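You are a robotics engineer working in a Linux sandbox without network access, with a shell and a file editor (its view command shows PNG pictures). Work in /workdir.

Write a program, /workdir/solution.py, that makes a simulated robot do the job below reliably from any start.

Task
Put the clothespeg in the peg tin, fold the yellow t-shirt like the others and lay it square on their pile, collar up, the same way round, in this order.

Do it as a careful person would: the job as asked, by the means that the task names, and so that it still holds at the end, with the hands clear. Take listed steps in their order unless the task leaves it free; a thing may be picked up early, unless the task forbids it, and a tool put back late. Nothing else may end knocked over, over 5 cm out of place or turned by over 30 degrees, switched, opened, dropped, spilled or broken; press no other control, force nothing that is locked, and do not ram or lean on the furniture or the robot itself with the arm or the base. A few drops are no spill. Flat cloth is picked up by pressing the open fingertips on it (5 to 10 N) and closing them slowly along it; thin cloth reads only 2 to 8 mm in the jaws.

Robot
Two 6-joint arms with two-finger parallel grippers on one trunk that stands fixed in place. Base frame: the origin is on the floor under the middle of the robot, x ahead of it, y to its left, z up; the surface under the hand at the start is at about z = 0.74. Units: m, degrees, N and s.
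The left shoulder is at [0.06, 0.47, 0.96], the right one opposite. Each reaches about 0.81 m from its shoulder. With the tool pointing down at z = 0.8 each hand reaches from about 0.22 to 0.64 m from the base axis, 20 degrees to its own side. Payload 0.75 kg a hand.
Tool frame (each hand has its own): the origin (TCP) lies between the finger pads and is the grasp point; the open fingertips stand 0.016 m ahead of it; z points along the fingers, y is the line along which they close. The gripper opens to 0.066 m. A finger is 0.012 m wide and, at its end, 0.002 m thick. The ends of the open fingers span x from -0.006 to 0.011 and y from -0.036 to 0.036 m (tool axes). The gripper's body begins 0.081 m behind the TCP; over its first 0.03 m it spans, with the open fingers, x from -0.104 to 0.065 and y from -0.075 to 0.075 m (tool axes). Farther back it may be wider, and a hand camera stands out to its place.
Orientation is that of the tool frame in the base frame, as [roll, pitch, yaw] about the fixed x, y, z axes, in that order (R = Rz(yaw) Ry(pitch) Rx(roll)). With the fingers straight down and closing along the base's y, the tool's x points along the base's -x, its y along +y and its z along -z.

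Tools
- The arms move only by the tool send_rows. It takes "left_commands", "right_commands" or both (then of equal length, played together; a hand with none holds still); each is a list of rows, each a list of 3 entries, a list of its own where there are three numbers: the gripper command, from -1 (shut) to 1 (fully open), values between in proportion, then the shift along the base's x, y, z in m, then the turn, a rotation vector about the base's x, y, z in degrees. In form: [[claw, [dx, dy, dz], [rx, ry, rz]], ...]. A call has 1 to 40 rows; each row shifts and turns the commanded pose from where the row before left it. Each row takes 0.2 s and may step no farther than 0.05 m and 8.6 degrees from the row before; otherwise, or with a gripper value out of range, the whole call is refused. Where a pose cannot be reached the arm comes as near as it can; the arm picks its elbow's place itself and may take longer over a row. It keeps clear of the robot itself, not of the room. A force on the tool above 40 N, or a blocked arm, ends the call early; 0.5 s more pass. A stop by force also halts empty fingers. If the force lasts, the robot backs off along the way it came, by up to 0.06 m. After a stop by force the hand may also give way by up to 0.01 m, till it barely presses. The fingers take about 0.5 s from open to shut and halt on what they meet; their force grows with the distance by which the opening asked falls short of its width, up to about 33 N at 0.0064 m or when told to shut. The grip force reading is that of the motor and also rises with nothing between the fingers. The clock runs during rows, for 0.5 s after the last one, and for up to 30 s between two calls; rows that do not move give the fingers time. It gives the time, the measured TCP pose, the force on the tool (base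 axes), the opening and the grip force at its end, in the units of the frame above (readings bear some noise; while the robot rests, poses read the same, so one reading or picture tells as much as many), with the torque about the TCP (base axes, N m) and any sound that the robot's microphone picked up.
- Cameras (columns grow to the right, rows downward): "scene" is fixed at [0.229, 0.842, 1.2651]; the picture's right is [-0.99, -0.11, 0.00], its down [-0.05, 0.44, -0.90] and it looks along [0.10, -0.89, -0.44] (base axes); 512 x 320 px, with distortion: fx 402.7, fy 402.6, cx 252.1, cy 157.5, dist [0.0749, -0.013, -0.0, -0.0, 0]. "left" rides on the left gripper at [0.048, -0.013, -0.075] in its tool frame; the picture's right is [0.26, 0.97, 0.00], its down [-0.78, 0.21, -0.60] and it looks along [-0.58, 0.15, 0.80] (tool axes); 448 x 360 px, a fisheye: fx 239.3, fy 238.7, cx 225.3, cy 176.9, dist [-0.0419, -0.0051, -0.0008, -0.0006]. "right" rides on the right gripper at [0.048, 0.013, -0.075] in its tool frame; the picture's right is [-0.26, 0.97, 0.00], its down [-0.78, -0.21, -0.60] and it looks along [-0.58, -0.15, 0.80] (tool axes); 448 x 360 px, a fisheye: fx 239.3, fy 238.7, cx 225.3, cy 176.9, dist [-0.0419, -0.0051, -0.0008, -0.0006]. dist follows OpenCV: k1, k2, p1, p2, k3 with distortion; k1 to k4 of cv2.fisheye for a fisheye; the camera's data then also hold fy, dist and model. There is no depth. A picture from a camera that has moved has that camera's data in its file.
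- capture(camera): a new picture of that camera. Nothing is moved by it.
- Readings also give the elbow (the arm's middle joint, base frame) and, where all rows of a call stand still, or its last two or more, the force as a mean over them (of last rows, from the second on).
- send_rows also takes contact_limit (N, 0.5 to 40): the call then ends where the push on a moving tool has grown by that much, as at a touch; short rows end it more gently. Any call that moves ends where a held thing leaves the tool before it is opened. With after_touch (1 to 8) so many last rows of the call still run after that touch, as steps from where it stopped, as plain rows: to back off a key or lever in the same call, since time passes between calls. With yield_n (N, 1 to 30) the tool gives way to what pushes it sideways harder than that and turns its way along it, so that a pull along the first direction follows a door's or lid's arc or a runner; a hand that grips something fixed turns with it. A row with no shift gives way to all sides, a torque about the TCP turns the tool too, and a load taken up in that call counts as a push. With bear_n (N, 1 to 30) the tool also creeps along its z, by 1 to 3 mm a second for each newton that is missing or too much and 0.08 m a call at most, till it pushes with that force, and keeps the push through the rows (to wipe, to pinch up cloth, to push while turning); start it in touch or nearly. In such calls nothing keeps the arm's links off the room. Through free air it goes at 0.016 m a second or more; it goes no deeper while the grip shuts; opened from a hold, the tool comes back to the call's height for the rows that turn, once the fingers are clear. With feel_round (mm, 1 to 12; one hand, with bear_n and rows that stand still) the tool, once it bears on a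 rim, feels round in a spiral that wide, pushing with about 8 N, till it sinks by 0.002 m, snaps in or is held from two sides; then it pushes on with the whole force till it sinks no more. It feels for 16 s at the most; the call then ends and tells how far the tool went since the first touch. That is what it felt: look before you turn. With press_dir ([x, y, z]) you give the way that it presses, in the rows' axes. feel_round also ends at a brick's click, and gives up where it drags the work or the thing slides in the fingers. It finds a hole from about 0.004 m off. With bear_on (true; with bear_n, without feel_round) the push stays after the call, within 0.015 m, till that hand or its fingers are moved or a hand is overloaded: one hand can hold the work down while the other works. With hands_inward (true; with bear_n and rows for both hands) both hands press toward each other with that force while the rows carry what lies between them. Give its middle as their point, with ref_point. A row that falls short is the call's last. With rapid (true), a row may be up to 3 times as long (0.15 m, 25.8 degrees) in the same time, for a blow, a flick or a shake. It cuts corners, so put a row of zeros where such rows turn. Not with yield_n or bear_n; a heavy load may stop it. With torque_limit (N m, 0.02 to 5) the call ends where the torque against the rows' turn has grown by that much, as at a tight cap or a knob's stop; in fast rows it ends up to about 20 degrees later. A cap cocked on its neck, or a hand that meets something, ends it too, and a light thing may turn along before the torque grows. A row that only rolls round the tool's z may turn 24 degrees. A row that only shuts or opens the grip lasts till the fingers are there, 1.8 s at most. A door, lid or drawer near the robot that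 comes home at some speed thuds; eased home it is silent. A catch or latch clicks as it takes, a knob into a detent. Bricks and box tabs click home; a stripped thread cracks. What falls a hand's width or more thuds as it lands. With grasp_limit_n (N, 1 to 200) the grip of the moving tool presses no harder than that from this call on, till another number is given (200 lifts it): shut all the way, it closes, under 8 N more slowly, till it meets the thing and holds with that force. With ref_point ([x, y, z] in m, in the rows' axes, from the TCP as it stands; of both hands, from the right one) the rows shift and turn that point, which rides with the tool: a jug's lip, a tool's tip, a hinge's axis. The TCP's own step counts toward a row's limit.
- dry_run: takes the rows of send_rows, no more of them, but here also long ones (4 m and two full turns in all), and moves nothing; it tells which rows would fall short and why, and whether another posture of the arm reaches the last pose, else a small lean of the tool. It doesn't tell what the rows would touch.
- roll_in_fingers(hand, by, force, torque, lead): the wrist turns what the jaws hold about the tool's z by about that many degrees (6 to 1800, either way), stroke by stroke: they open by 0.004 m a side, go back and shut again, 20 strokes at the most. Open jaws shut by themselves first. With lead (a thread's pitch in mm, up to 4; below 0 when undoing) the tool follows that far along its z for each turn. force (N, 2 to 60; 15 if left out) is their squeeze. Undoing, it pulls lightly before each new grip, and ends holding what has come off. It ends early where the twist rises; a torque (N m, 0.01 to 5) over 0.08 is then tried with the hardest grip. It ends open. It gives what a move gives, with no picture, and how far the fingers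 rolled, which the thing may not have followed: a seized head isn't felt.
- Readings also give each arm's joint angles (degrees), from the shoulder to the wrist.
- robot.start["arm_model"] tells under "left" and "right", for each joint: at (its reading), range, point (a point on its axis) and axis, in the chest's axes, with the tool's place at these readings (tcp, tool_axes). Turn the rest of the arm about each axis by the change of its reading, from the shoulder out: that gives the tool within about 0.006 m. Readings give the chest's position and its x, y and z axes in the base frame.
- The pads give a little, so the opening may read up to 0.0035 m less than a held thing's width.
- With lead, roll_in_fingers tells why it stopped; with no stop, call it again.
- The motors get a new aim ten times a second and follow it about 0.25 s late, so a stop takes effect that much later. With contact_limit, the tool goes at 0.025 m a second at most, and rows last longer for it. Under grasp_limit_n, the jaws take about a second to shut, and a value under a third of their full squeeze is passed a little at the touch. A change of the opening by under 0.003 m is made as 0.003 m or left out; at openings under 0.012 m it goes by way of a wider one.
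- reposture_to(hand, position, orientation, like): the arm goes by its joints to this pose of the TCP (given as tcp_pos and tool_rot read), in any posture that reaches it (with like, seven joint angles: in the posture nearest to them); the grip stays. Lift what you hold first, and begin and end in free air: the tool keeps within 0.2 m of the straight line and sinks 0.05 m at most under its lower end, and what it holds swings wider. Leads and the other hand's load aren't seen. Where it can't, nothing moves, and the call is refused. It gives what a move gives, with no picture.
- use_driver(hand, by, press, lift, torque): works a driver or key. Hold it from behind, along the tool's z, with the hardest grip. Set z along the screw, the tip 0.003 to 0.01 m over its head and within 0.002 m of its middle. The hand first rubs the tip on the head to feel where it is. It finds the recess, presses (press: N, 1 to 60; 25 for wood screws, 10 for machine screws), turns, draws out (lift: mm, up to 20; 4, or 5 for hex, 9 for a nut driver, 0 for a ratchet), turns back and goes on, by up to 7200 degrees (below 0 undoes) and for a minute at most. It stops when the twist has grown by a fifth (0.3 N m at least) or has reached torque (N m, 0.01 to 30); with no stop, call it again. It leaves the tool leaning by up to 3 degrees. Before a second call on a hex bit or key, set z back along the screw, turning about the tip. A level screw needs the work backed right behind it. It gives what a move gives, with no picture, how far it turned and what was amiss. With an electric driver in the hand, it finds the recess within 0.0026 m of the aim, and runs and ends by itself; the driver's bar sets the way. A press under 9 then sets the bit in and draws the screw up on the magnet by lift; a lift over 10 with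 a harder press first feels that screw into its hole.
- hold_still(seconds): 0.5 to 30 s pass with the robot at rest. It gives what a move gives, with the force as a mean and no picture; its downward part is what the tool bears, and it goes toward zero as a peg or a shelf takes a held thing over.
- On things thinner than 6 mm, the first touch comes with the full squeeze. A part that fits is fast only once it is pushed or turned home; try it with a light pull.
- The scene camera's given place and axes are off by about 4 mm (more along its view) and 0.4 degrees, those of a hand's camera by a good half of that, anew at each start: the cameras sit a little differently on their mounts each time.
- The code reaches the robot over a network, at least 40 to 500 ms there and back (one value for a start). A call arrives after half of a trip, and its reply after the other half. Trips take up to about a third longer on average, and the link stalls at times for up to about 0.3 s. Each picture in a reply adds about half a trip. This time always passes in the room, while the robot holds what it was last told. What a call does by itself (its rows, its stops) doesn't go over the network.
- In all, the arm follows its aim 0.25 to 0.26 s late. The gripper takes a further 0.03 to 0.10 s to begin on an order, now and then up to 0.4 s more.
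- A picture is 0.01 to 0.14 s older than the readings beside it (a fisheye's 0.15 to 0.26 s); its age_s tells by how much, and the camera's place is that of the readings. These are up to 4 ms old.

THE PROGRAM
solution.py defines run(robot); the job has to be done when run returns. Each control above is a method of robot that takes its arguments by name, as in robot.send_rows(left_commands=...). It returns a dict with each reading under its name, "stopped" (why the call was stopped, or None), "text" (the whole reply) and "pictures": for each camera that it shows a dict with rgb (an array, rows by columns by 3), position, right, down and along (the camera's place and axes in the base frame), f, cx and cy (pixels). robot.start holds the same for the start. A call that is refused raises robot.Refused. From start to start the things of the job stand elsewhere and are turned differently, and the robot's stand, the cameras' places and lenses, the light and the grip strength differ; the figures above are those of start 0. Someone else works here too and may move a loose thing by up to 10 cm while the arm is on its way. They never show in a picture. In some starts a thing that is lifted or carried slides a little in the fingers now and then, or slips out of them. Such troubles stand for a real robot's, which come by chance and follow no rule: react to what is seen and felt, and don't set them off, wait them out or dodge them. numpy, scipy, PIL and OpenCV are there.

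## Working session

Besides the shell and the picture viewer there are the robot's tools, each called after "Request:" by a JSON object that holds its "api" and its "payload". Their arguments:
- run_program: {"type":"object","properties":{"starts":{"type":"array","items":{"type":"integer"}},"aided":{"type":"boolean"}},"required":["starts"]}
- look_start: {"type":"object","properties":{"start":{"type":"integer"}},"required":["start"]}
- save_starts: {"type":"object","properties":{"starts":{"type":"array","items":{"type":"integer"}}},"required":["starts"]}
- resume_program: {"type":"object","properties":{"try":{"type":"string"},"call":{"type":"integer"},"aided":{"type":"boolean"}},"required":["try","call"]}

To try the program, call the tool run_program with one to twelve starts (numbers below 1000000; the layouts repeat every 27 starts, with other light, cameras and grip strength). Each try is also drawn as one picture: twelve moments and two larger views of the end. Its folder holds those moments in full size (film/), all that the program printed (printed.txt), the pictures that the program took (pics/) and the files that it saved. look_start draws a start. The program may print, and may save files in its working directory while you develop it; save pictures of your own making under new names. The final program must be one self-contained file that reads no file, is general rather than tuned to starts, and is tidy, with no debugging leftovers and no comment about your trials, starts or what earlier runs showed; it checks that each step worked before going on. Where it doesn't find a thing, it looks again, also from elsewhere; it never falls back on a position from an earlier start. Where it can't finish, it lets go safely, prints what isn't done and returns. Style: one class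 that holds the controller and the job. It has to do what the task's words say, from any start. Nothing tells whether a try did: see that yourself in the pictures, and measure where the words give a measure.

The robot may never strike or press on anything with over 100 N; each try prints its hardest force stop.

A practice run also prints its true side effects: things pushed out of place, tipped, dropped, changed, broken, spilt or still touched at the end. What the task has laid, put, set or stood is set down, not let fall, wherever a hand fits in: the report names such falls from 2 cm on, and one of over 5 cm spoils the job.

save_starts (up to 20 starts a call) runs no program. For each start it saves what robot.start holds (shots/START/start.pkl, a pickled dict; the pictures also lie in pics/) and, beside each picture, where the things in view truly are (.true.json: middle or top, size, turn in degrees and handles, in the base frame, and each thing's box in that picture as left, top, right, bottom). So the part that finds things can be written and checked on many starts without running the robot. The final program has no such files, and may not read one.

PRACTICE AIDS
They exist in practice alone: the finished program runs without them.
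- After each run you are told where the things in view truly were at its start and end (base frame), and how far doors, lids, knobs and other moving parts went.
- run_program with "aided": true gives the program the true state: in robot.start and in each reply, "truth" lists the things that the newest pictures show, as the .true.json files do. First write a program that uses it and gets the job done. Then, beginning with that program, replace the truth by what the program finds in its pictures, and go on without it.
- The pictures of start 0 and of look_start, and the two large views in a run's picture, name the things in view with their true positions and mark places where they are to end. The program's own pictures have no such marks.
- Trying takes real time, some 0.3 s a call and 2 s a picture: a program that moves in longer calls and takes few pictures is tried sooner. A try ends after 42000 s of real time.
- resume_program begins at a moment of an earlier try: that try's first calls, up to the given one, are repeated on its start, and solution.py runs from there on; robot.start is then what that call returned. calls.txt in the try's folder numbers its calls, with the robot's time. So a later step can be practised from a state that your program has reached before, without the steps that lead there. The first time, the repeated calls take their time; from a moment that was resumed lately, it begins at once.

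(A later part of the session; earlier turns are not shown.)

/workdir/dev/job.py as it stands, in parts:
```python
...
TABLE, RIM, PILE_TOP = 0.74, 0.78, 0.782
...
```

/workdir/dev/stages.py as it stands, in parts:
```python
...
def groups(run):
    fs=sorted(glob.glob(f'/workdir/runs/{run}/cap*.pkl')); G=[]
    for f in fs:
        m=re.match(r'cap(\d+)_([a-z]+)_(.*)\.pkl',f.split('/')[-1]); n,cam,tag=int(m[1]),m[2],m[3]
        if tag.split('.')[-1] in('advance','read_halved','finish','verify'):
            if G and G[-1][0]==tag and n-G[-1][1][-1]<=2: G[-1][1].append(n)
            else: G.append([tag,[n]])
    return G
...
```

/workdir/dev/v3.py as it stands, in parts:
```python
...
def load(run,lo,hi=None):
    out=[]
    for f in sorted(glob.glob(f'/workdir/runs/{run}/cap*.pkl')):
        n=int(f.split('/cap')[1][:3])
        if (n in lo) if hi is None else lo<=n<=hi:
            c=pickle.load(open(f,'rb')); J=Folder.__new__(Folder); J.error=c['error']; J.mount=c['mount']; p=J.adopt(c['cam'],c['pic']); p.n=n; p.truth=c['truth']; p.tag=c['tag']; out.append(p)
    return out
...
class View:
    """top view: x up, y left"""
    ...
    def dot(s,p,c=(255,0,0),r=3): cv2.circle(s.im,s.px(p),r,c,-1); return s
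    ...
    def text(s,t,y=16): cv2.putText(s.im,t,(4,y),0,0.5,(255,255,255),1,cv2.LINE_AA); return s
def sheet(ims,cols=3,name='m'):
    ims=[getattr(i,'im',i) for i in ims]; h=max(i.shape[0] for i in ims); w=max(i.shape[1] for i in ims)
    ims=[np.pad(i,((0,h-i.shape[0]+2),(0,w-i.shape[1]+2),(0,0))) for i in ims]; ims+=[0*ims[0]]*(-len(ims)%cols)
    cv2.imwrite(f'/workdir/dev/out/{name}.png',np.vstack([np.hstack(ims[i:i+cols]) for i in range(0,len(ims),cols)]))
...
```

View /workdir/dev/out/m.png

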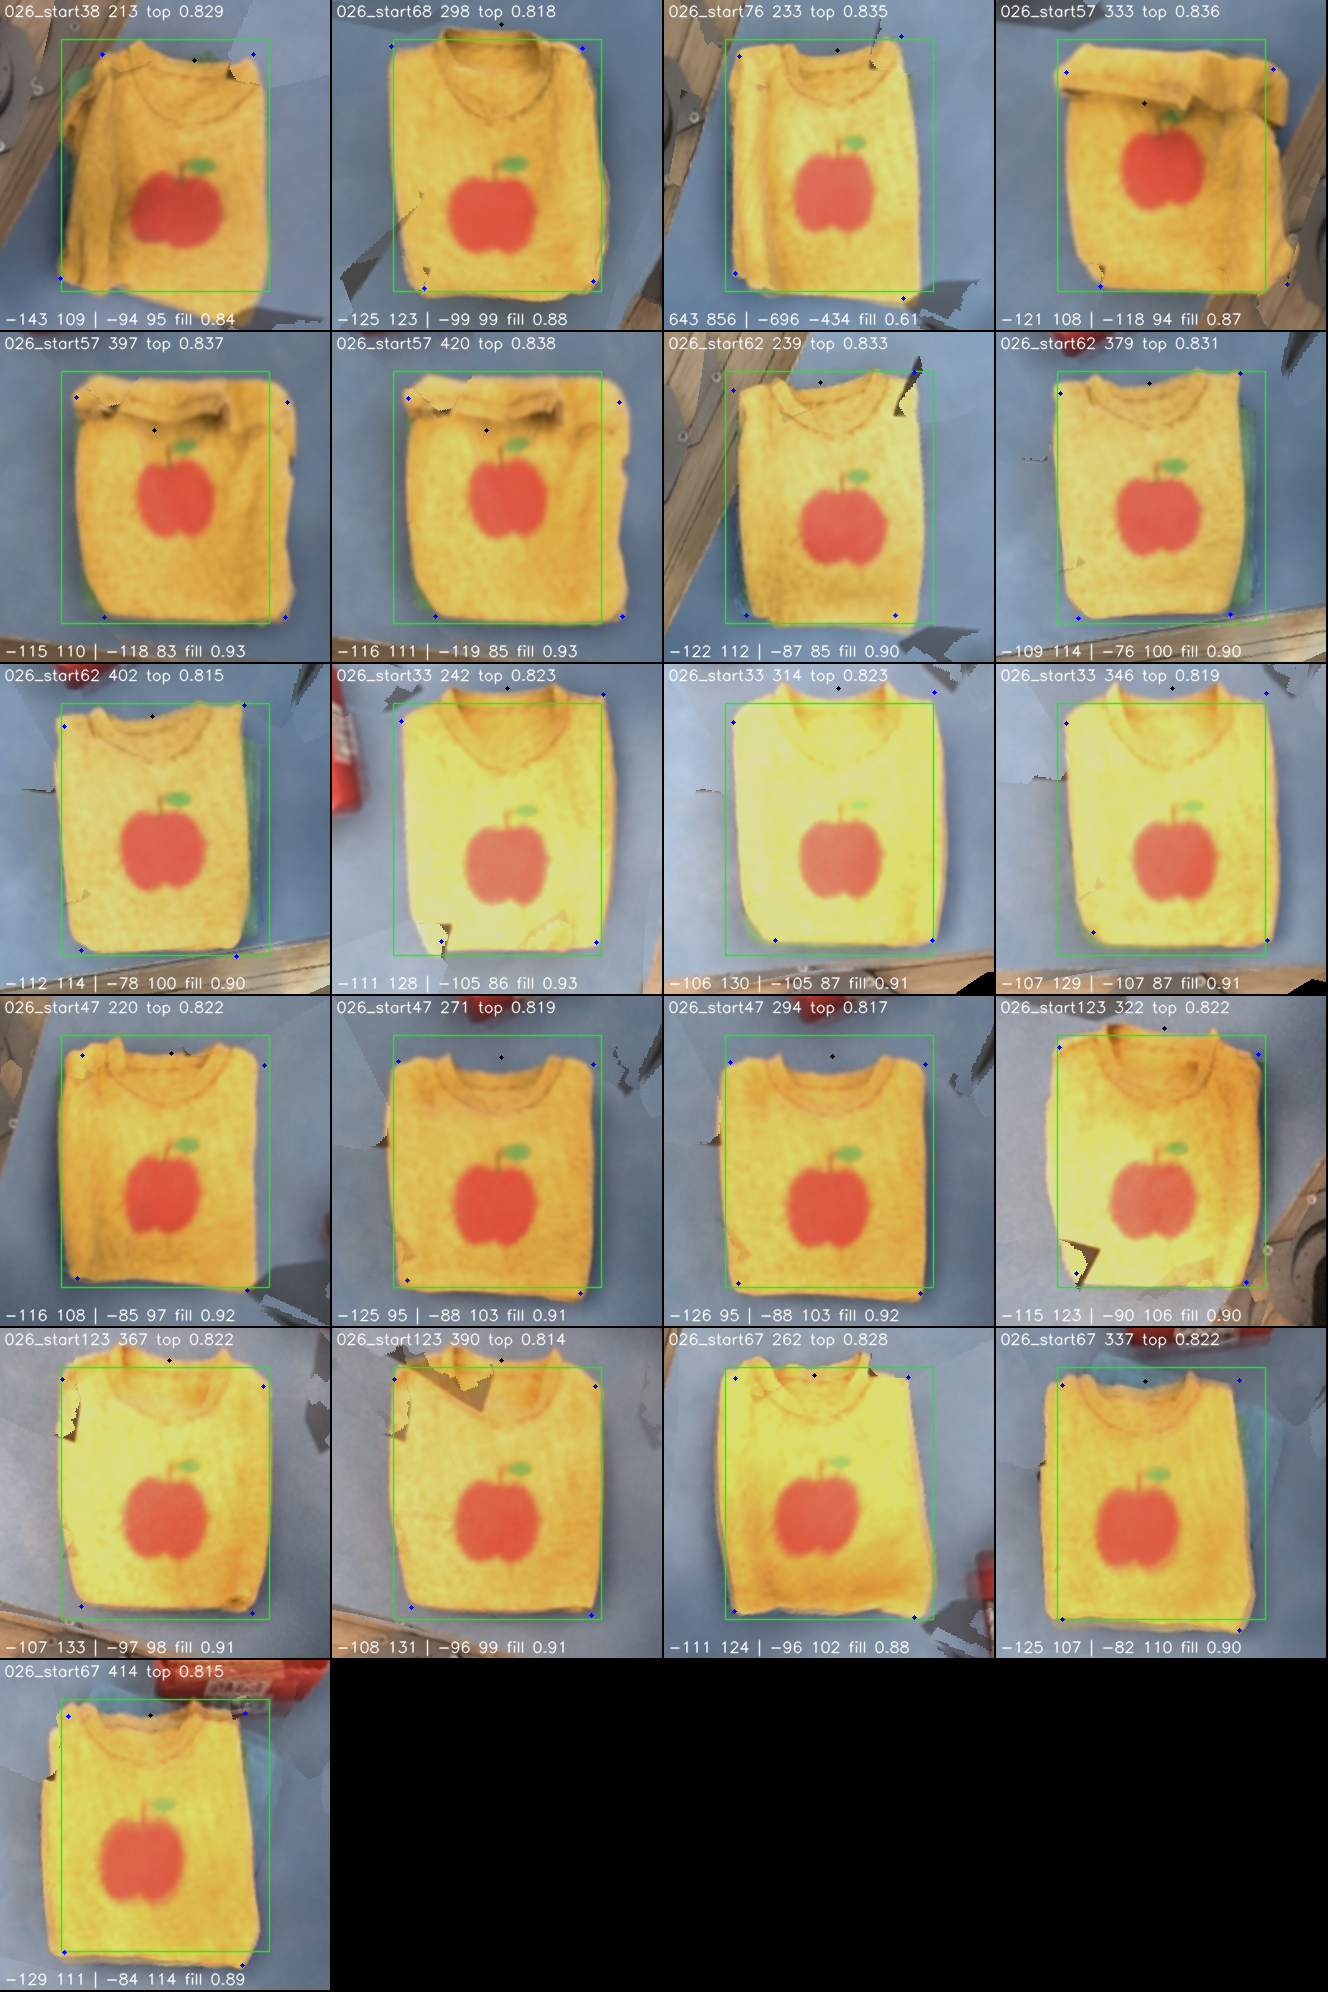

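```bash
cd /workdir/dev; cat stages.py; python steps.py 026_start57 026_start62 026_start33 026_start47 026_start123 026_start67 2>&1 | cut -c1-200
```

```text
"""top views of every look_down of a run"""
from v3 import *
import re
def groups(run):
    fs=sorted(glob.glob(f'/workdir/runs/{run}/cap*.pkl')); G=[]
    for f in fs:
        m=re.match(r'cap(\d+)_([a-z]+)_(.*)\.pkl',f.split('/')[-1]); n,cam,tag=int(m[1]),m[2],m[3]
        if tag.split('.')[-1] in('advance','read_halved','finish','verify'):
            if G and G[-1][0]==tag and n-G[-1][1][-1]<=2: G[-1][1].append(n)
            else: G.append([tag,[n]])
    return G
def show(run,skip=0,res=0.0018):
    out=[]
    for tag,ns in groups(run)[skip:]:
        P=load(run,ns); t=P[-1].truth.get('yellow t-shirt',{})
        onpile=tag.endswith(('finish','verify'))
        V=View(P,z=PILE_TOP+0.015 if onpile else TABLE+0.006,xr=(0.2,0.8),yr=(-0.45,0.25) if onpile else (-0.25,0.45),res=res).text('%s %d %s %.2f'%(run[4:],ns[0],tag[-12:],t.get('lies_open',0)))
        for i,c in enumerate(t.get('own_corners',[])): V.dot(c,(255,0,0) if i<2 else (0,0,255),2)
        out.append(V)
    return out
if __name__=='__main__':
    ims=[]
    for a in sys.argv[1:]:
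        run,_,skip=a.partition(':'); ims+=show(run,int(skip or 0))
    sheet(ims,4)
== 026_start57
grasp_peg grasp_peg make_room 
#66 t=102 lift_heap open_out t t 
#105 t=161 ov0.64 take_end open_out t 
#130 t=199 ov0.95 noSh take_end open_out t 
#154 t=238 ov0.90 lay_flat 
#168 t=262 ov0.92 noSh take_end open_out t 
#193 t=302 ov0.91 noSh take_end open_out t 
#219 t=343 ov0.88 lay_flat 
#233 t=368 ov0.88 open=T halve-90 fetch_pile ppppptake_halved drape verify pppppverify verify [#421 verify the shirt is not neat: its edges are off t] 
end #421 t=650
== 026_start62
grasp_peg grasp_peg make_room 
#66 t=105 lift_heap open_out t t 
#104 t=168 ov0.93 lay_flat 
#118 t=193 ov0.91 open=T halve90 fetch_pile pppppp[#206 push stopped in row 4 (right hand): the force o] ptake_halved drape verify pppppppppppppverify verify 
end #403 t=639
== 026_start33
grasp_peg grasp_peg make_room 
#66 t=99 lift_heap open_out t t 
#105 t=159 ov0.60 take_end open_out t 
#133 t=202 ov0.93 lay_flat 
#147 t=227 ov0.93 open=T halve-90 fetch_pile ppppptake_halved drape verify ppppppverify pverify 
end #347 t=533
== 026_start47
grasp_peg [#25 deliver_peg stopped in row 6 (left hand): the held thi] grasp_peg grasp_peg make_room 
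#92 t=155 lift_heap open_out t t 
#130 t=227 ov0.94 lay_flat 
#144 t=255 ov0.93 open=T halve90 fetch_pile ppptake_halved drape verify ppppverify verify 
end #295 t=518
== 026_start123
grasp_peg grasp_peg make_room 
#66 t=106 lift_heap open_out t t 
#105 t=165 ov0.63 take_end open_out t 
#131 t=205 ov0.95 noSh take_end open_out t 
#157 t=248 ov0.90 noSh take_end open_out t 
#182 t=288 ov0.87 noSh take_end open_out t 
#208 t=330 ov0.85 noSh take_end open_out t 
#234 t=370 ov0.92 lay_flat 
#248 t=397 ov0.92 open=T halve-90 fetch_pile ppptake_halved drape verify ppppverify verify 
end #395 t=625
== 026_start67
grasp_peg grasp_peg grasp_peg [#50 grasp_peg the peg is no longer where it was] grasp_peg make_room 
#100 t=140 lift_heap open_out t t 
#138 t=196 ov0.94 lay_flat 
#152 t=220 ov0.92 open=T halve90 fetch_pile pppppptake_halved drape verify pp[#285 push stopped in row 2 (right hand): the force o] pppp[#330 push the fingers do not get down beside the pil] verify pp
end #415 t=602
```

```bash
cd /workdir/dev; cat > halves.py <<'EOF'
"""flat lie before halving and the halved shirt"""
from v3 import *
from stages import groups
ims=[]
for run in sys.argv[1:]:
    G=groups(run)
    for i,(tag,ns) in enumerate(G):
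        if tag.endswith('finish.read_halved'):
            for tag2,n2 in (G[i-1],G[i]):
                P=load(run,n2); t=P[-1].truth.get('yellow t-shirt',{})
                V=View(P,z=TABLE+0.008,xr=(0.22,0.82),yr=(-0.22,0.38),res=0.0018).text('%s %d %s'%(run[4:],n2[0],tag2[-12:]))
                V.im=(V.im/1.15).astype(np.uint8)
                for k,c in enumerate(t.get('own_corners',[])): V.dot(c,(255,0,0) if k<2 else (0,0,255),2)
                if 'neck' in t: V.dot(t['neck'],(0,0,0),2)
                ims.append(V)
sheet(ims,4)
EOF
python halves.py 026_start57 026_start68 026_start33 026_start123 026_start38 026_start76 026_start62 026_start47 026_start67 026_start29 && echo ok
```

```text
ok
```

View /workdir/dev/out/m.png

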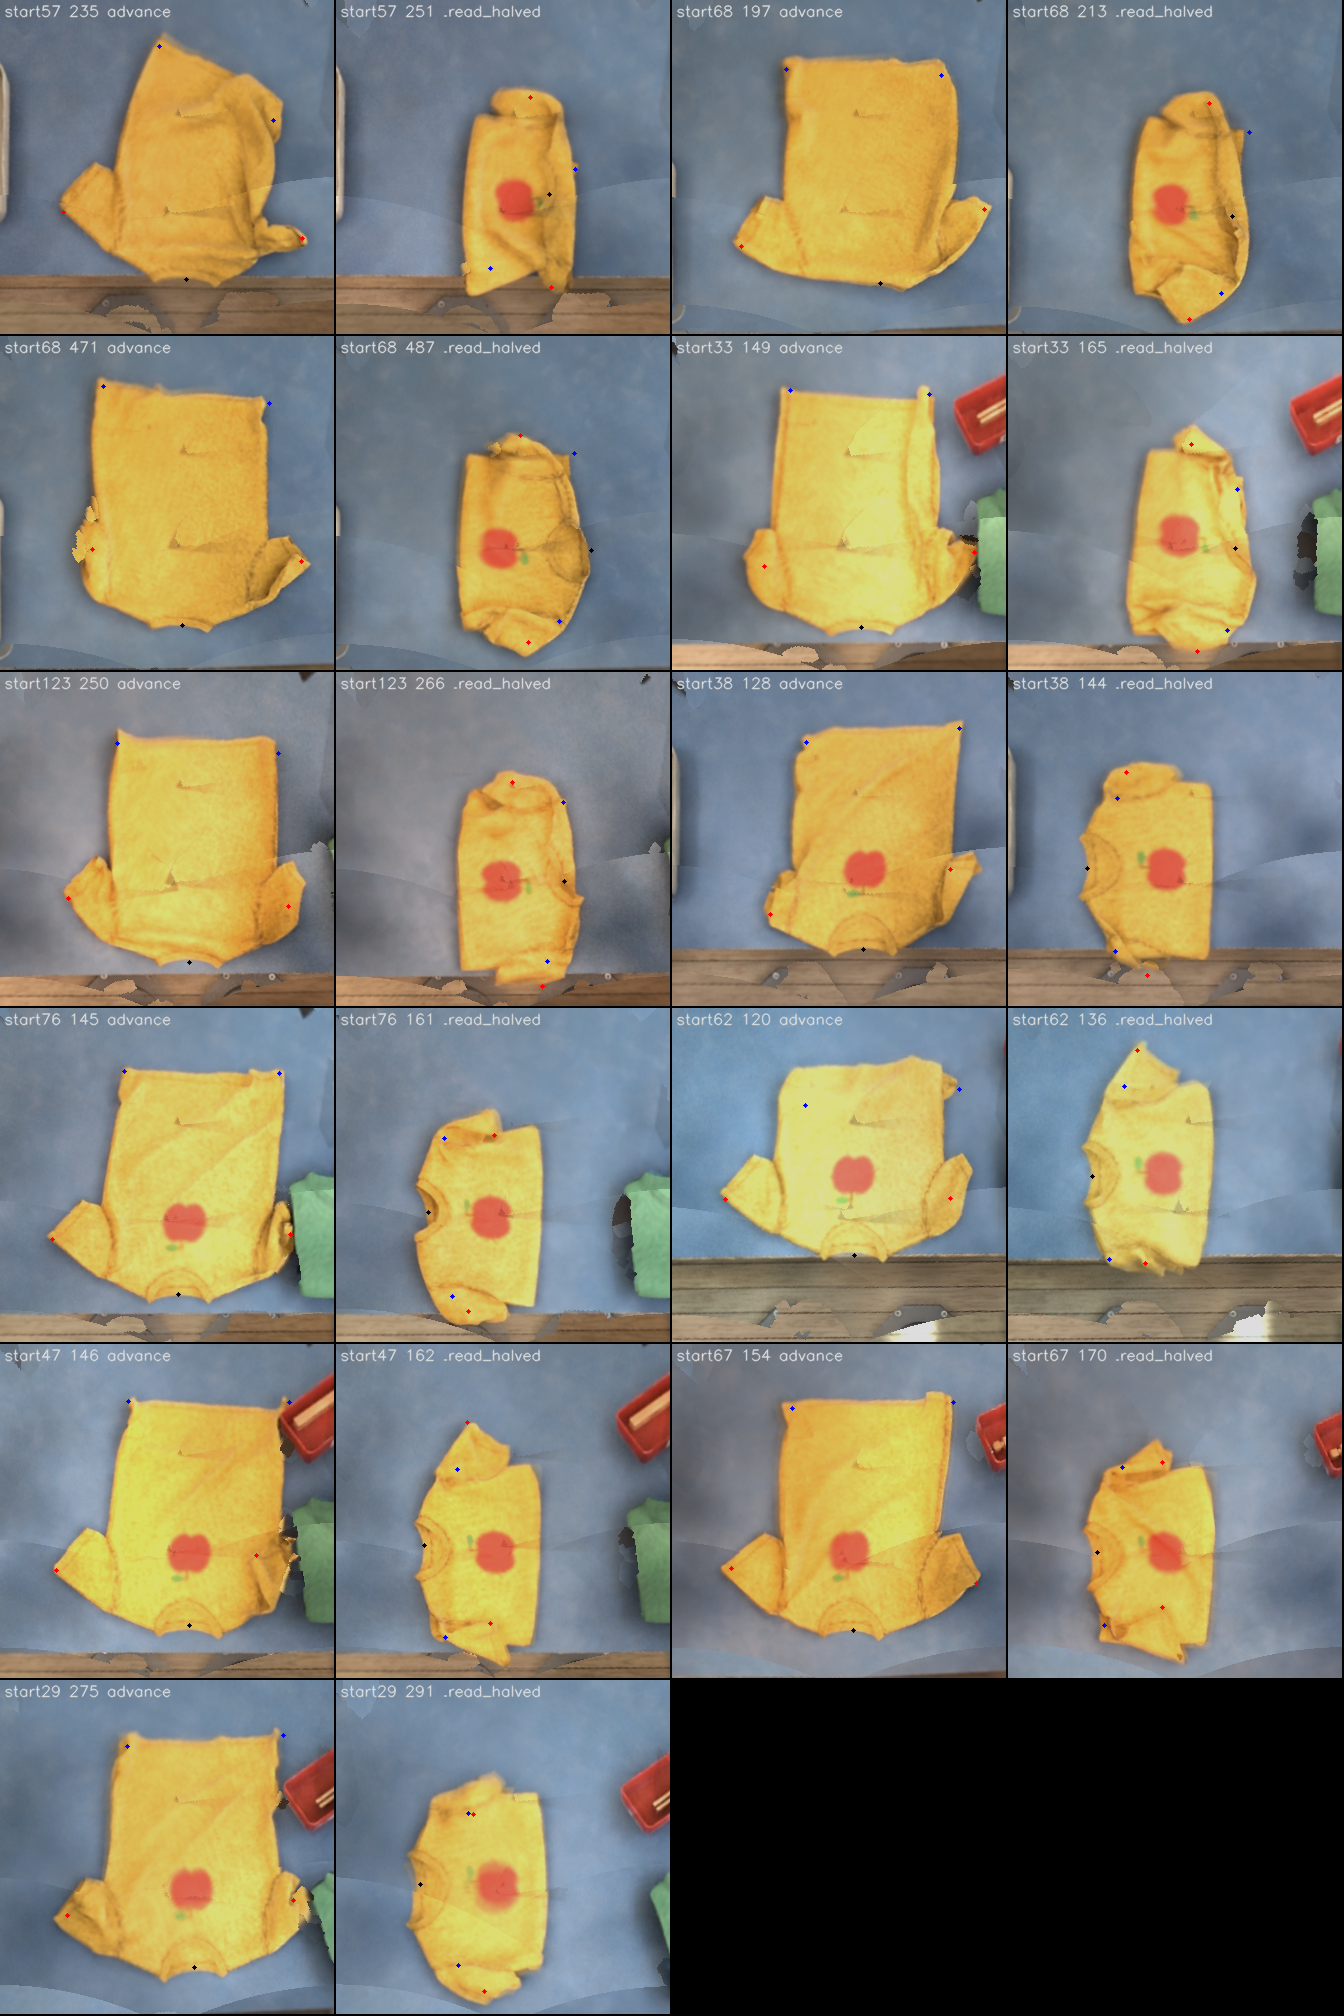

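```bash
cd /workdir/dev; cat pushlog.py; python pushlog.py 026_start67 | cut -c1-230; awk '/^#27[5-9] |^#28[0-9] /' ../runs/026_start67/log.txt | cut -c1-260
```

```text
import sys,re,ast
import numpy as np
for run in sys.argv[1:]:
    print(run); g=None; seen=False
    for l in open(f'/workdir/runs/{run}/log.txt'):
        if 'best_push' in l:
            m=re.search(r"\('(\w+)', '(.*?)', '(.*?)'\)",l)
            if m: print('  push',*m.groups(),l.split('),')[1].split(']')[0],end=' ')
        if '> find_pile' in l: print('want',l.split('find_pile')[1].strip()[1:-1],end=' ')
        if 'true folded green' in l: g=l.split()[4:6]
        if 'true folded blue' in l and g and seen:
            b=l.split()[4:6]; G=np.array(ast.literal_eval(g[0])); B=np.array(ast.literal_eval(b[0])); a=np.radians(float(g[1])+90); d=(B-G)[:2]
            print('got',G[:2],float(g[1])+90,'blue rel',(np.array([d@[np.cos(a),np.sin(a)],d@[-np.sin(a),np.cos(a)]])*1000).round(),float(b[1])-float(g[1]),G[2],B[2]); seen=False
        if '= find_pile' in l: seen=True
        elif '> take_stock' in l: seen=False
026_start67
want [0.386, -0.401, 5.594] got [ 0.388 -0.406] 4.0 blue rel [14. -6.] -3.0 0.771 0.75
  push right [0.412, -0.489, 94.523] [0.413, -0.38, 108.847]  np.float64(6.5) want [0.36, -0.303, 18.847] got [ 0.374 -0.294] 21.0 blue rel [11. -5.] -2.0 0.771 0.75
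  push right [0.31, -0.216, 293.421] [0.39, -0.392, 319.204]  np.float64(4.9) want [0.474, -0.432, 49.204] got [ 0.478 -0.439] 48.0 blue rel [ 7. -3.] -2.0 0.771 0.75
  push right [0.575, -0.454, 139.328] [0.516, -0.383, 159.382]  np.float64(3.5) want [0.415, -0.398, 69.382] got [ 0.412 -0.392] 70.0 blue rel [ 9. -1.] -1.0 0.771 0.75
  push right [0.411, -0.508, 72.68] [0.476, -0.274, 127.111]  np.float64(1.7) want [0.39, -0.19, 116.225] got [ 0.383 -0.21 ] 122.0 blue rel [ 1. -2.] -3.0 0.771 0.75
  push right [0.354, -0.089, 302.307] [0.43, -0.162, 279.388]  np.float64(3.4) want [0.419, -0.283, 103.972] got [ 0.424 -0.28 ] 110.0 blue rel [18.  2.] -1.0 0.771 0.75
  push right [0.46, -0.385, 109.282] [0.427, -0.291, 109.282]  np.float64(1.6) want [0.389, -0.183, 109.282] got [ 0.399 -0.189] 108.0 blue rel [2. 5.] -1.0 0.771 0.75
want [0.396, -0.183, 110.83] got [ 0.399 -0.189] 108.0 blue rel [2. 5.] -1.0 0.771 0.75
  push right [0.344, -0.072, 289.572] [0.408, -0.251, 289.572]  np.float64(6.4) want [0.446, -0.358, 109.572] got [ 0.469 -0.358] 112.0 blue rel [7. 3.] -3.0 0.771 0.75
  push right [0.441, -0.233, 300.497] [0.557, -0.46, 243.201]  np.float64(6.1) want [0.489, -0.559, 74.66] got [ 0.502 -0.511] 81.0 blue rel [104.  33.] 16.0 0.772 0.75
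  push right [0.435, -0.609, 78.956] [0.427, -0.557, 67.497]  np.float64(4.8) want [0.504, -0.464, 69.789] got [ 0.525 -0.477] 65.0 blue rel [51. 67.] 32.0 0.771 0.75
  push right [0.594, -0.388, 245.662] [0.57, -0.504, 219.879]  np.float64(3.5) want [0.461, -0.556, 45.036] got [ 0.445 -0.551] 38.0 blue rel [74. 75.] 46.0 0.771 0.75
  push right [0.451, -0.636, 127.093] [0.342, -0.49, 86.986]  np.float64(2.6) want [0.396, -0.403, -3.014] got [ 0.409 -0.408] -3.0 blue rel [50.  1.] 72.0 0.771 0.75
  push right [0.524, -0.388, 184.875] [0.494, -0.39, 184.875]  np.float64(1.1) want [0.381, -0.4, 4.875] got [ 0.409 -0.408] -3.0 blue rel [50.  1.] 72.0 0.771 0.75
want [0.399, -0.388, -5.046] got [ 0.409 -0.408] -3.0 blue rel [50.  1.] 72.0 0.771 0.75
  push right [0.519, -0.358, 174.893] [0.496, -0.346, 180.622]  np.float64(1.4) want [0.381, -0.385, -0.524] got [ 0.342 -0.414] 13.0 blue rel [53. -0.] 72.0 0.771 0.75
  push right [0.302, -0.315, 283.513] [0.32, -0.392, 283.513]  np.float64(5.7) want [0.341, -0.48, 13.513] got [ 0.368 -0.51 ] 6.0 blue rel [55.  1.] 73.0 0.771 0.75
  push right [0.375, -0.581, 96.268] [0.365, -0.492, 96.268]  np.float64(3.1) want [0.355, -0.402, 6.268] got [ 0.359 -0.388] 20.0 blue rel [48.  5.] 72.0 0.771 0.75
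  push right [0.355, -0.276, 297.523] [0.398, -0.327, 283.199]  np.float64(3.0) want [0.37, -0.426, 13.199] got [ 0.392 -0.445] 17.0 blue rel [47.  3.] 73.0 0.771 0.75
  push right [0.354, -0.531, 105.794] [0.333, -0.497, 97.199]  np.float64(1.3) want [0.372, -0.402, 7.199] got [ 0.388 -0.393] 9.0 blue rel [54. -0.] 72.0 0.771 0.75
want [0.376, -0.374, 8.0] got [ 0.388 -0.393] 9.0 blue rel [54. -0.] 72.0 0.771 0.75
#276 return_pile.find_pile [411.0 s,4 rows,real 5/5874]  | r [0.352,-0.415,1.06] e[5,2,5] lean 2 F[4,1,2] w66.0
#278 return_pile.push [414.9 s,15 rows,real 13/5888]  | l [0.34,0.42,1.04] e[1,-1,-3] lean 1 F[1,1,0] w66.0 | r [0.419,-0.197,0.774] e[-2,3,8] lean 27 F[1,0,0] w66.0
#279 return_pile.push [415.6 s,1 rows,real 3/5891]  | r [0.421,-0.199,0.753] e[-2,1,7] lean 27 F[0,1,2] w66.0
#280 return_pile.push [416.6 s,2 rows,real 15/5906]  | r [0.439,-0.229,0.758] e[-5,0,-3] lean 27 F[2,5,-3] w66.0
#281 return_pile.push [417.8 s,3 rows,real 45/5951]  | r [0.483,-0.261,0.762] e[-5,5,7] lean 27 F[-4,-2,4] w66.0
#282 return_pile.push [418.9 s,3 rows,real 37/5988]  | r [0.518,-0.304,0.757] e[-5,20,15] lean 27 F[-9,1,14] w65.1
#283 return_pile.push [420.1 s,3 rows,real 37/6025]  | r [0.544,-0.36,0.749] e[3,-3,23] lean 28 F[-7,-2,21] w66.0
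#284 return_pile.push [421.1 s,2 rows,real 33/6059]  | r [0.556,-0.405,0.742] e[-6,26,29] lean 22 F[-17,3,35] w66.1
#285 return_pile.push [422.0 s,3 rows,real 30/6089] stopped in row 2 (right hand): the force on the tool passed its limit at 41 N (the readings are from after the stop); the commanded pose is now the measured one | r [0.563,-0.468,0.735] e[-10,86,37] lean 22 F
#286 finish.return_pile [424.6 s,9 rows,real 75/6164]  | r [0.34,-0.42,1.04] e[3,4,-2] lean 1 F[3,1,1] w66.0 stops so far: 1, the hardest at 41 N
#287 return_pile.find_pile [426.6 s,7 rows,real 6/6170]  | r [0.444,-0.536,1.06] e[-1,5,-5] lean 2 F[-5,2,-2] w66.0 stops so far: 1, the hardest at 41 N
#289 return_pile.find_pile [428.0 s,4 rows,real 4/6176]  | r [0.379,-0.565,1.06] e[6,5,-4] lean 1 F[4,0,2] w66.0 stops so far: 1, the hardest at 41 N
```

```bash
cd /workdir/dev; cat > tiplog.py <<'EOF'
import sys,re,ast
import numpy as np
for run in sys.argv[1:]:
    print(run); loaded=False; seen=False
    for l in open(f'/workdir/runs/{run}/log.txt'):
        if '> drape' in l: loaded=True
        if '> lift_heap' in l: loaded=False
        m=re.search(r"best_push.*\('(\w+)', '(.*?)', '(.*?)'\)",l)
        if m: a=ast.literal_eval(m[2]); print('\n ','L' if loaded else '-',m[1][0],'%.2f %.2f %3.0f:'%tuple(a),end=' '); hand=m[1][0]; seen=True
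        m=re.match(r'#(\d+) \S*push \[',l)
        if m:
            q=re.search(r'\| %s (\[.*?\]) e(\[.*?\]) lean (\d+) F(\[.*?\])'%hand,l)
            if not q: continue
            p,e,lean,F=[np.array(ast.literal_eval(x)) for x in q.groups()]
            dz=16*np.cos(np.radians(lean)); cmd=(p[2]-0.74)*1000-dz; tip=cmd+e[2]
            if cmd<60: print('%.0f/%.0f(%.0f,%d)%s'%(cmd,tip,np.hypot(*e[:2]),F[2],'STOP' if 'stopped' in l else ''),end=' ')
        if 'true folded green' in l: g=l.split()[4:6]
        if 'true folded blue' in l and seen:
            b=l.split()[4:6]; G=np.array(ast.literal_eval(g[0])); B=np.array(ast.literal_eval(b[0])); a=np.radians(float(g[1])+90); d=(B-G)[:2]
            print('| rel',(np.array([d@[np.cos(a),np.sin(a)],d@[-np.sin(a),np.cos(a)]])*1000).round().astype(int).tolist(),int(float(b[1])-float(g[1])),end=''); seen=False
    print()
EOF
python tiplog.py 026_start67 026_start62 026_start68 026_start33 026_start76| cut -c1-200
```

```text
026_start67

  - r 0.41 -0.49  95: 20/29(2,2) -2/7(2,2) 3/3(4,-3) 6/5(5,-3) 7/7(6,-2) 7/12(4,0) | rel [11, -5] -2
  - r 0.31 -0.22 293: 20/29(0,2) -2/4(1,0) 3/10(2,0) 1/2(2,-2) 4/5(2,-3) 5/7(1,-2) 5/7(2,-2) 5/7(3,-2) | rel [7, -3] -2
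  - r 0.57 -0.45 139: 20/23(2,1) 4/9(4,1) 8/-3(6,-4) 15/6(4,-3) 15/10(4,0) | rel [9, -1] -1
  - r 0.41 -0.51  73: 20/29(1,1) -2/6(1,1) 3/5(1,-3) 4/10(4,2) 1/9(7,6) 0/8(9,6) -1/7(11,5) -1/6(10,5) | rel [1, -2] -3
  - r 0.35 -0.09 302: 20/28(2,2) -1/6(2,1) 4/-2(7,-2) 10/11(6,1) 7/16(16,8) | rel [18, 2] -1
  - r 0.46 -0.39 109: 20/28(2,2) -1/7(2,1) 4/2(3,-3) 7/6(3,-3) 8/9(4,-1) 7/13(11,5) | rel [2, 5] -1
  L r 0.34 -0.07 290: 20/26(2,0) 1/4(6,2) 6/-1(6,-3) 12/5(5,-2) 13/10(5,-1) 11/10(7,0) 9/12(9,2) 6/12(12,5) | rel [7, 3] -3
  L r 0.44 -0.23 300: 20/28(4,0) -1/6(2,2) 4/1(5,-3) 8/15(7,4) 3/18(21,14) -5/18(4,21) -13/16(27,35) -20/17(87,0)STOP | rel [104, 33] 16
  L r 0.43 -0.61  79: 20/22(1,1) 5/5(4,2) 10/2(4,-2) 13/7(3,-2) | rel [51, 67] 32
  L r 0.59 -0.39 246: 20/16(0,3) 10/15(1,11) 20/39(7,20) 20/16(4,1) 11/5(9,2) 16/11(11,2) 13/10(10,2) 11/8(8,2) 11/9(9,3) | rel [74, 75] 46
  L r 0.45 -0.64 127: 20/21(2,1) 6/4(5,1) 11/-1(6,-3) 17/6(7,-3) 17/9(7,-3) 15/12(2,0) 12/14(7,4) | rel [50, 1] 72
  L r 0.52 -0.39 185: 20/30(3,15) -3/29(9,35) 20/37(7,19) 20/16(3,0) 10/15(5,12) | rel [50, 1] 72
  L r 0.52 -0.36 175: 20/17(1,3) 9/16(1,16) 20/40(3,25) 20/14(4,0) 12/0(6,0) 18/2(2,-4) 22/9(3,-2) | rel [53, 0] 72
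  L r 0.30 -0.32 284: 20/23(5,1) 4/1(1,-2) 8/9(5,1) 7/5(5,-1) 9/7(6,-1) | rel [55, 1] 73
  L r 0.38 -0.58  96: 20/22(2,0) 5/16(4,22) 20/22(1,1) 5/5(3,1) 10/5(4,-2) 11/7(3,-3) 11/7(3,-2) 11/8(2,-2) | rel [48, 5] 72
  L r 0.35 -0.28 298: 20/22(5,1) 5/7(4,2) 10/4(4,-2) 12/6(6,-1) 13/15(12,7) | rel [47, 3] 73
  L r 0.35 -0.53 106: 20/23(1,2) 4/7(1,1) 9/5(4,-3) 11/8(1,-4) | rel [54, 0] 72
026_start62

  - r 0.52 -0.23 270: 20/27(6,1) 0/3(7,3) 5/3(18,1) 10/3(7,-2) 14/7(7,-3) 13/7(7,-3) 13/8(7,-2) 12/6(7,-2) | rel [10, -7] -1
  - r 0.57 -0.61  88: 20/27(4,0) 0/4(7,2) 5/1(18,0) 13/11(8,1) 10/17(11,5) 3/17(24,9) -4/16(37,15) | rel [9, -9] -2
  - r 0.39 -0.35 307: 20/32(3,2) -5/5(4,1) 0/5(5,-1) 2/5(6,-3) 3/6(5,-3) | rel [8, -2] -2
  - r 0.56 -0.31 234: 20/26(4,1) 1/6(5,1) 6/10(2,1) 4/3(4,1) | rel [7, 0] -2
  - r 0.47 -0.59  64: 20/29(2,0) -2/4(6,1) 3/4(19,2) 10/14(7,1) 5/13(11,7) 1/6(8,3) | rel [3, -6] -2
  - r 0.52 -0.48  89: 20/28(4,1) -1/4(5,0) 4/2(10,0) 8/3(9,-2) 11/15(7,2) 5/16(18,10) -1/17(35,19) -8/19(47,24) -17/19(60,30) | rel [-5, -4] -3
  - r 0.56 -0.27 112: 20/20(6,1) 7/7(6,2) 12/1(14,-1) 16/12(5,2) | rel [-6, -6] -4
  L r 0.40 -0.04 300: 20/19(7,2) 9/8(9,1) 13/9(1,0) 11/5(3,-1) 13/4(25,2) | rel [-1, 2] -3
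  L r 0.52 -0.30 118: 20/22(5,1) 5/6(5,3) 10/6(25,3) 11/6(6,2) | rel [0, 4] -3
  L l 0.45 -0.01 294: 20/17(9,1) 10/6(9,1) 15/9(8,2) 13/6(9,2) 14/6(7,2) | rel [1, 3] -3
  L r 0.43 -0.08 295: 20/17(6,1) 10/9(6,1) 15/10(1,1) 13/4(1,0) | rel [1, 3] -3
  L r 0.47 -0.10 297: 20/16(5,2) 11/8(4,0) 15/11(1,1) 13/11(6,4) 10/10(24,8) 7/10(30,11) 5/11(17,8) 1/10(33,10) -2/10(38,16) -4/11(37,14) | rel [4, -1] -2
  L r 0.54 -0.35 264: 20/21(2,2) 6/7(3,1) 11/3(13,0) 16/6(5,-3) | rel [4, 4] -2
  L r 0.58 -0.65  94: 20/15(6,2) 11/7(6,1) 17/13(1,1) 12/11(10,4) 9/10(9,2) 7/10(24,8) | rel [4, 9] -4
  L r 0.53 -0.55 109: 20/22(2,1) 5/7(3,1) 10/2(6,0) 14/5(4,-2) 16/9(5,-3) | rel [4, 7] -4
  L r 0.54 -0.23 281: 20/20(3,1) 7/7(3,1) 12/4(21,2) 20/17(9,4) 13/18(30,10) 5/20(45,17) -4/20(63,23) | rel [25, 8] 1
  L r 0.42 -0.57  65: 20/24(2,2) 3/6(4,4) 8/6(2,-2) 8/6(2,-2) | rel [4, 7] 6
  L r 0.57 -0.55 146: 20/17(6,0) 10/6(5,2) 15/13(4,1) 11/9(4,3) | rel [4, 1] 7
  L r 0.47 -0.32 308: 20/23(4,2) 4/8(4,1) 9/6(3,0) 10/9(4,2) 8/6(4,2) | rel [8, 2] 6
  L r 0.52 -0.56 107: 20/21(4,0) 6/8(4,1) 11/1(1,-2) 15/5(3,-3) 16/8(2,-3) 16/10(2,-4) 14/9(3,-2) | rel [8, 0] 6
026_start68

  - r 0.44 -0.34 283: 20/27(2,2) 0/5(4,1) 5/0(6,-2) 10/6(7,-2) 11/15(6,3) | rel [12, -2] -1
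  - r 0.42 -0.58  86: 20/26(3,1) 1/6(4,0) 6/2(6,-3) 9/6(6,-3) 10/7(6,-2) 10/7(5,-2) | rel [12, -1] 0
  - r 0.38 -0.46  88: 20/28(6,1) -1/5(5,2) 4/3(5,-3) 6/7(7,-2) 6/6(6,-2) 7/11(4,1) | rel [7, 3] 1
  - r 0.54 -0.36 150: 20/22(3,1) 5/4(6,1) 10/-2(9,-3) 16/5(9,-2) 17/11(8,-1) | rel [7, 1] 0
  - r 0.35 -0.13 -40: 20/25(1,0) 2/6(2,1) 7/10(3,1) 5/5(5,2) | rel [1, 0] 0
  - r 0.49 -0.38 133: 20/25(6,0) 2/5(5,2) 7/-1(9,-2) 13/6(7,-2) 13/10(6,-1) | rel [2, -1] 0
  - r 0.31 -0.12 -58: 20/21(4,2) 6/7(4,3) 10/3(6,-1) 13/4(8,-2) 15/8(7,-2) 14/8(7,-2) | rel [-1, -2] -1
  - r 0.56 -0.36 130: 20/21(4,1) 6/16(3,12) 20/35(1,16) -7/33(11,35) 20/39(3,19) | rel [-1, -2] -1
  - r 0.56 -0.36 131: 20/18(7,1) 8/6(9,5) 13/-2(11,-3) 19/4(9,-2) | rel [-1, -1] -1
  - r 0.46 -0.15 227: 20/18(6,1) 9/4(7,1) 14/9(3,0) 13/0(8,0) 18/6(7,-2) 18/10(6,-3) 16/14(3,1) 11/15(9,5) 6/15(20,21) | rel [6, 3] -3
  - r 0.41 -0.34 288: 20/15(1,1) 11/5(4,1) 16/1(1,-2) 20/8(4,0) 19/12(5,6) | rel [4, 0] -1
  - r 0.38 -0.60  91: 20/17(3,1) 9/5(3,1) 14/1(3,-2) 18/6(2,-2) 19/6(2,-4) 20/8(1,-3) 19/8(3,-2) 18/7(1,-2) 18/10(4,0) | rel [1, 3] 0
  - r 0.54 -0.39 149: 20/11(2,2) 16/3(1,0) 21/0(4,-1) 26/4(6,-3) 28/8(3,-2) | rel [-1, 1] 0
  - r 0.35 -0.16 -40: 20/14(3,1) 14/7(2,1) 18/8(1,1) 17/7(4,1) 17/7(4,1) | rel [0, -1] 0
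  - r 0.52 -0.41 128: 20/13(1,1) 14/5(1,2) 19/0(3,-1) 24/4(4,-3) 26/8(4,-3) 25/8(4,-2) | rel [1, -3] 0
026_start33

  - r 0.38 -0.16 268: 20/27(3,1) 0/6(4,2) 5/2(5,-1) 9/7(5,-3) 9/10(4,-2) | rel [12, -6] -2
  - r 0.45 -0.23 292: 20/27(2,1) 0/6(4,1) 5/2(6,0) 8/13(6,2) 4/14(15,8) -1/14(28,14) | rel [11, 0] 3
  - r 0.38 -0.53  75: 20/31(4,1) -4/7(4,2) 1/5(6,-3) 2/7(5,-3) 2/6(6,-2) 2/8(9,2) | rel [7, -7] 3
  - r 0.60 -0.43 125: 20/22(7,1) 5/10(4,1) 10/10(8,1) 8/10(20,7) | rel [5, -6] 4
  - r 0.55 -0.41 127: 20/27(4,1) 0/6(5,1) 5/0(9,0) 10/2(8,-3) 13/10(7,0) 11/14(10,0) 6/14(15,4) | rel [8, -5] 3
  L r 0.40 -0.08 -74: 20/26(4,1) 1/7(4,1) 6/3(10,-1) 10/2(8,-2) 14/7(8,-3) 14/9(8,-2) 13/9(8,-2) 12/9(7,-2) 11/9(8,-1) 10/9(8,1) | rel [6, -1] 2
  L r 0.58 -0.58  99: 20/26(6,2) 2/7(3,2) 7/7(6,-1) 7/7(8,2) 6/5(9,0) 7/8(9,1) 6/10(11,3) 4/11(13,6) | rel [2, -7] 0
  L r 0.48 -0.23 219: 20/23(5,0) 4/7(4,1) 9/13(1,1) 5/12(2,6) 1/12(5,6) | rel [1, 0] 1
  L r 0.40 -0.50  56: 20/29(4,1) -2/6(5,2) 3/6(10,0) 4/10(8,1) 2/8(8,1) 2/6(8,2) 2/6(8,1) | rel [7, -2] 1
  L r 0.42 -0.37 111: 20/30(3,1) -3/5(5,1) 2/5(8,1) 4/6(6,-3) | rel [8, 4] 1
  L r 0.45 -0.14 281: 20/28(3,1) -1/5(4,1) 5/3(18,2) 14/6(8,-3) | rel [6, -4] 1
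  L r 0.44 -0.37  85: 20/28(2,0) -1/7(4,1) 4/7(7,0) 4/9(6,2) | rel [7, -2] 1
026_start76

  - r 0.41 -0.14 273: 20/27(1,2) 0/8(1,2) 5/4(12,1) 8/4(4,-2) 10/7(4,-3) | rel [12, -5] -2
  - r 0.39 -0.23 272: 20/27(1,2) 0/5(1,1) 5/4(4,1) 7/6(3,-3) 7/8(1,-3) 6/8(2,-1) 5/7(3,-3) 5/7(1,-3) | rel [10, -9] -2
  - r 0.56 -0.57 119: 20/22(6,1) 5/10(1,2) 10/1(5,-2) 14/6(4,-3) 15/8(5,-2) 14/8(4,-2) | rel [8, -1] -2
  - r 0.38 -0.55  60: 20/33(2,1) -6/5(6,0) -1/4(6,-2) 1/9(8,3) -1/8(6,5) -2/7(8,8) -3/4(22,8) 4/8(5,2) 3/6(6,2) | rel [7, -1] -1
  - r 0.37 -0.08 291: 20/26(1,1) 1/6(4,4) 6/5(15,2) 7/5(4,0) 8/5(4,0) 9/4(5,-1) 11/5(5,-3) 12/6(5,-2) | rel [5, -6] -2
  - r 0.39 -0.50  86: 20/27(2,2) -1/8(1,2) 4/6(3,-3) 5/7(3,-4) 4/8(3,-2) 3/11(3,2) | rel [4, -1] -2
  - r 0.54 -0.36 161: 20/25(0,1) 2/8(1,1) 7/3(4,0) 10/6(3,-1) 10/9(3,-3) | rel [1, 0] -2
  - r 0.35 -0.15 323: 20/29(1,1) -2/6(3,1) 3/6(12,0) 3/7(4,2) 3/7(7,2) | rel [4, -4] -1
  - r 0.45 -0.40 124: 20/31(4,1) -4/2(9,2) 1/2(4,-3) 4/5(4,-2) 5/10(3,-3) | rel [8, 5] -1
  - r 0.44 -0.12 283: 20/24(3,2) 3/6(5,3) 8/6(18,1) 9/5(6,0) | rel [8, 3] -1
  - r 0.43 -0.34  96: 20/31(3,1) -4/5(9,11) 1/5(6,2) 2/6(7,2) | rel [9, 4] -1
```

```bash
cd /workdir/dev; python lies.py 026_start29 026_start123 026_start57 >/dev/null && echo ok
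```

```text
ok
```

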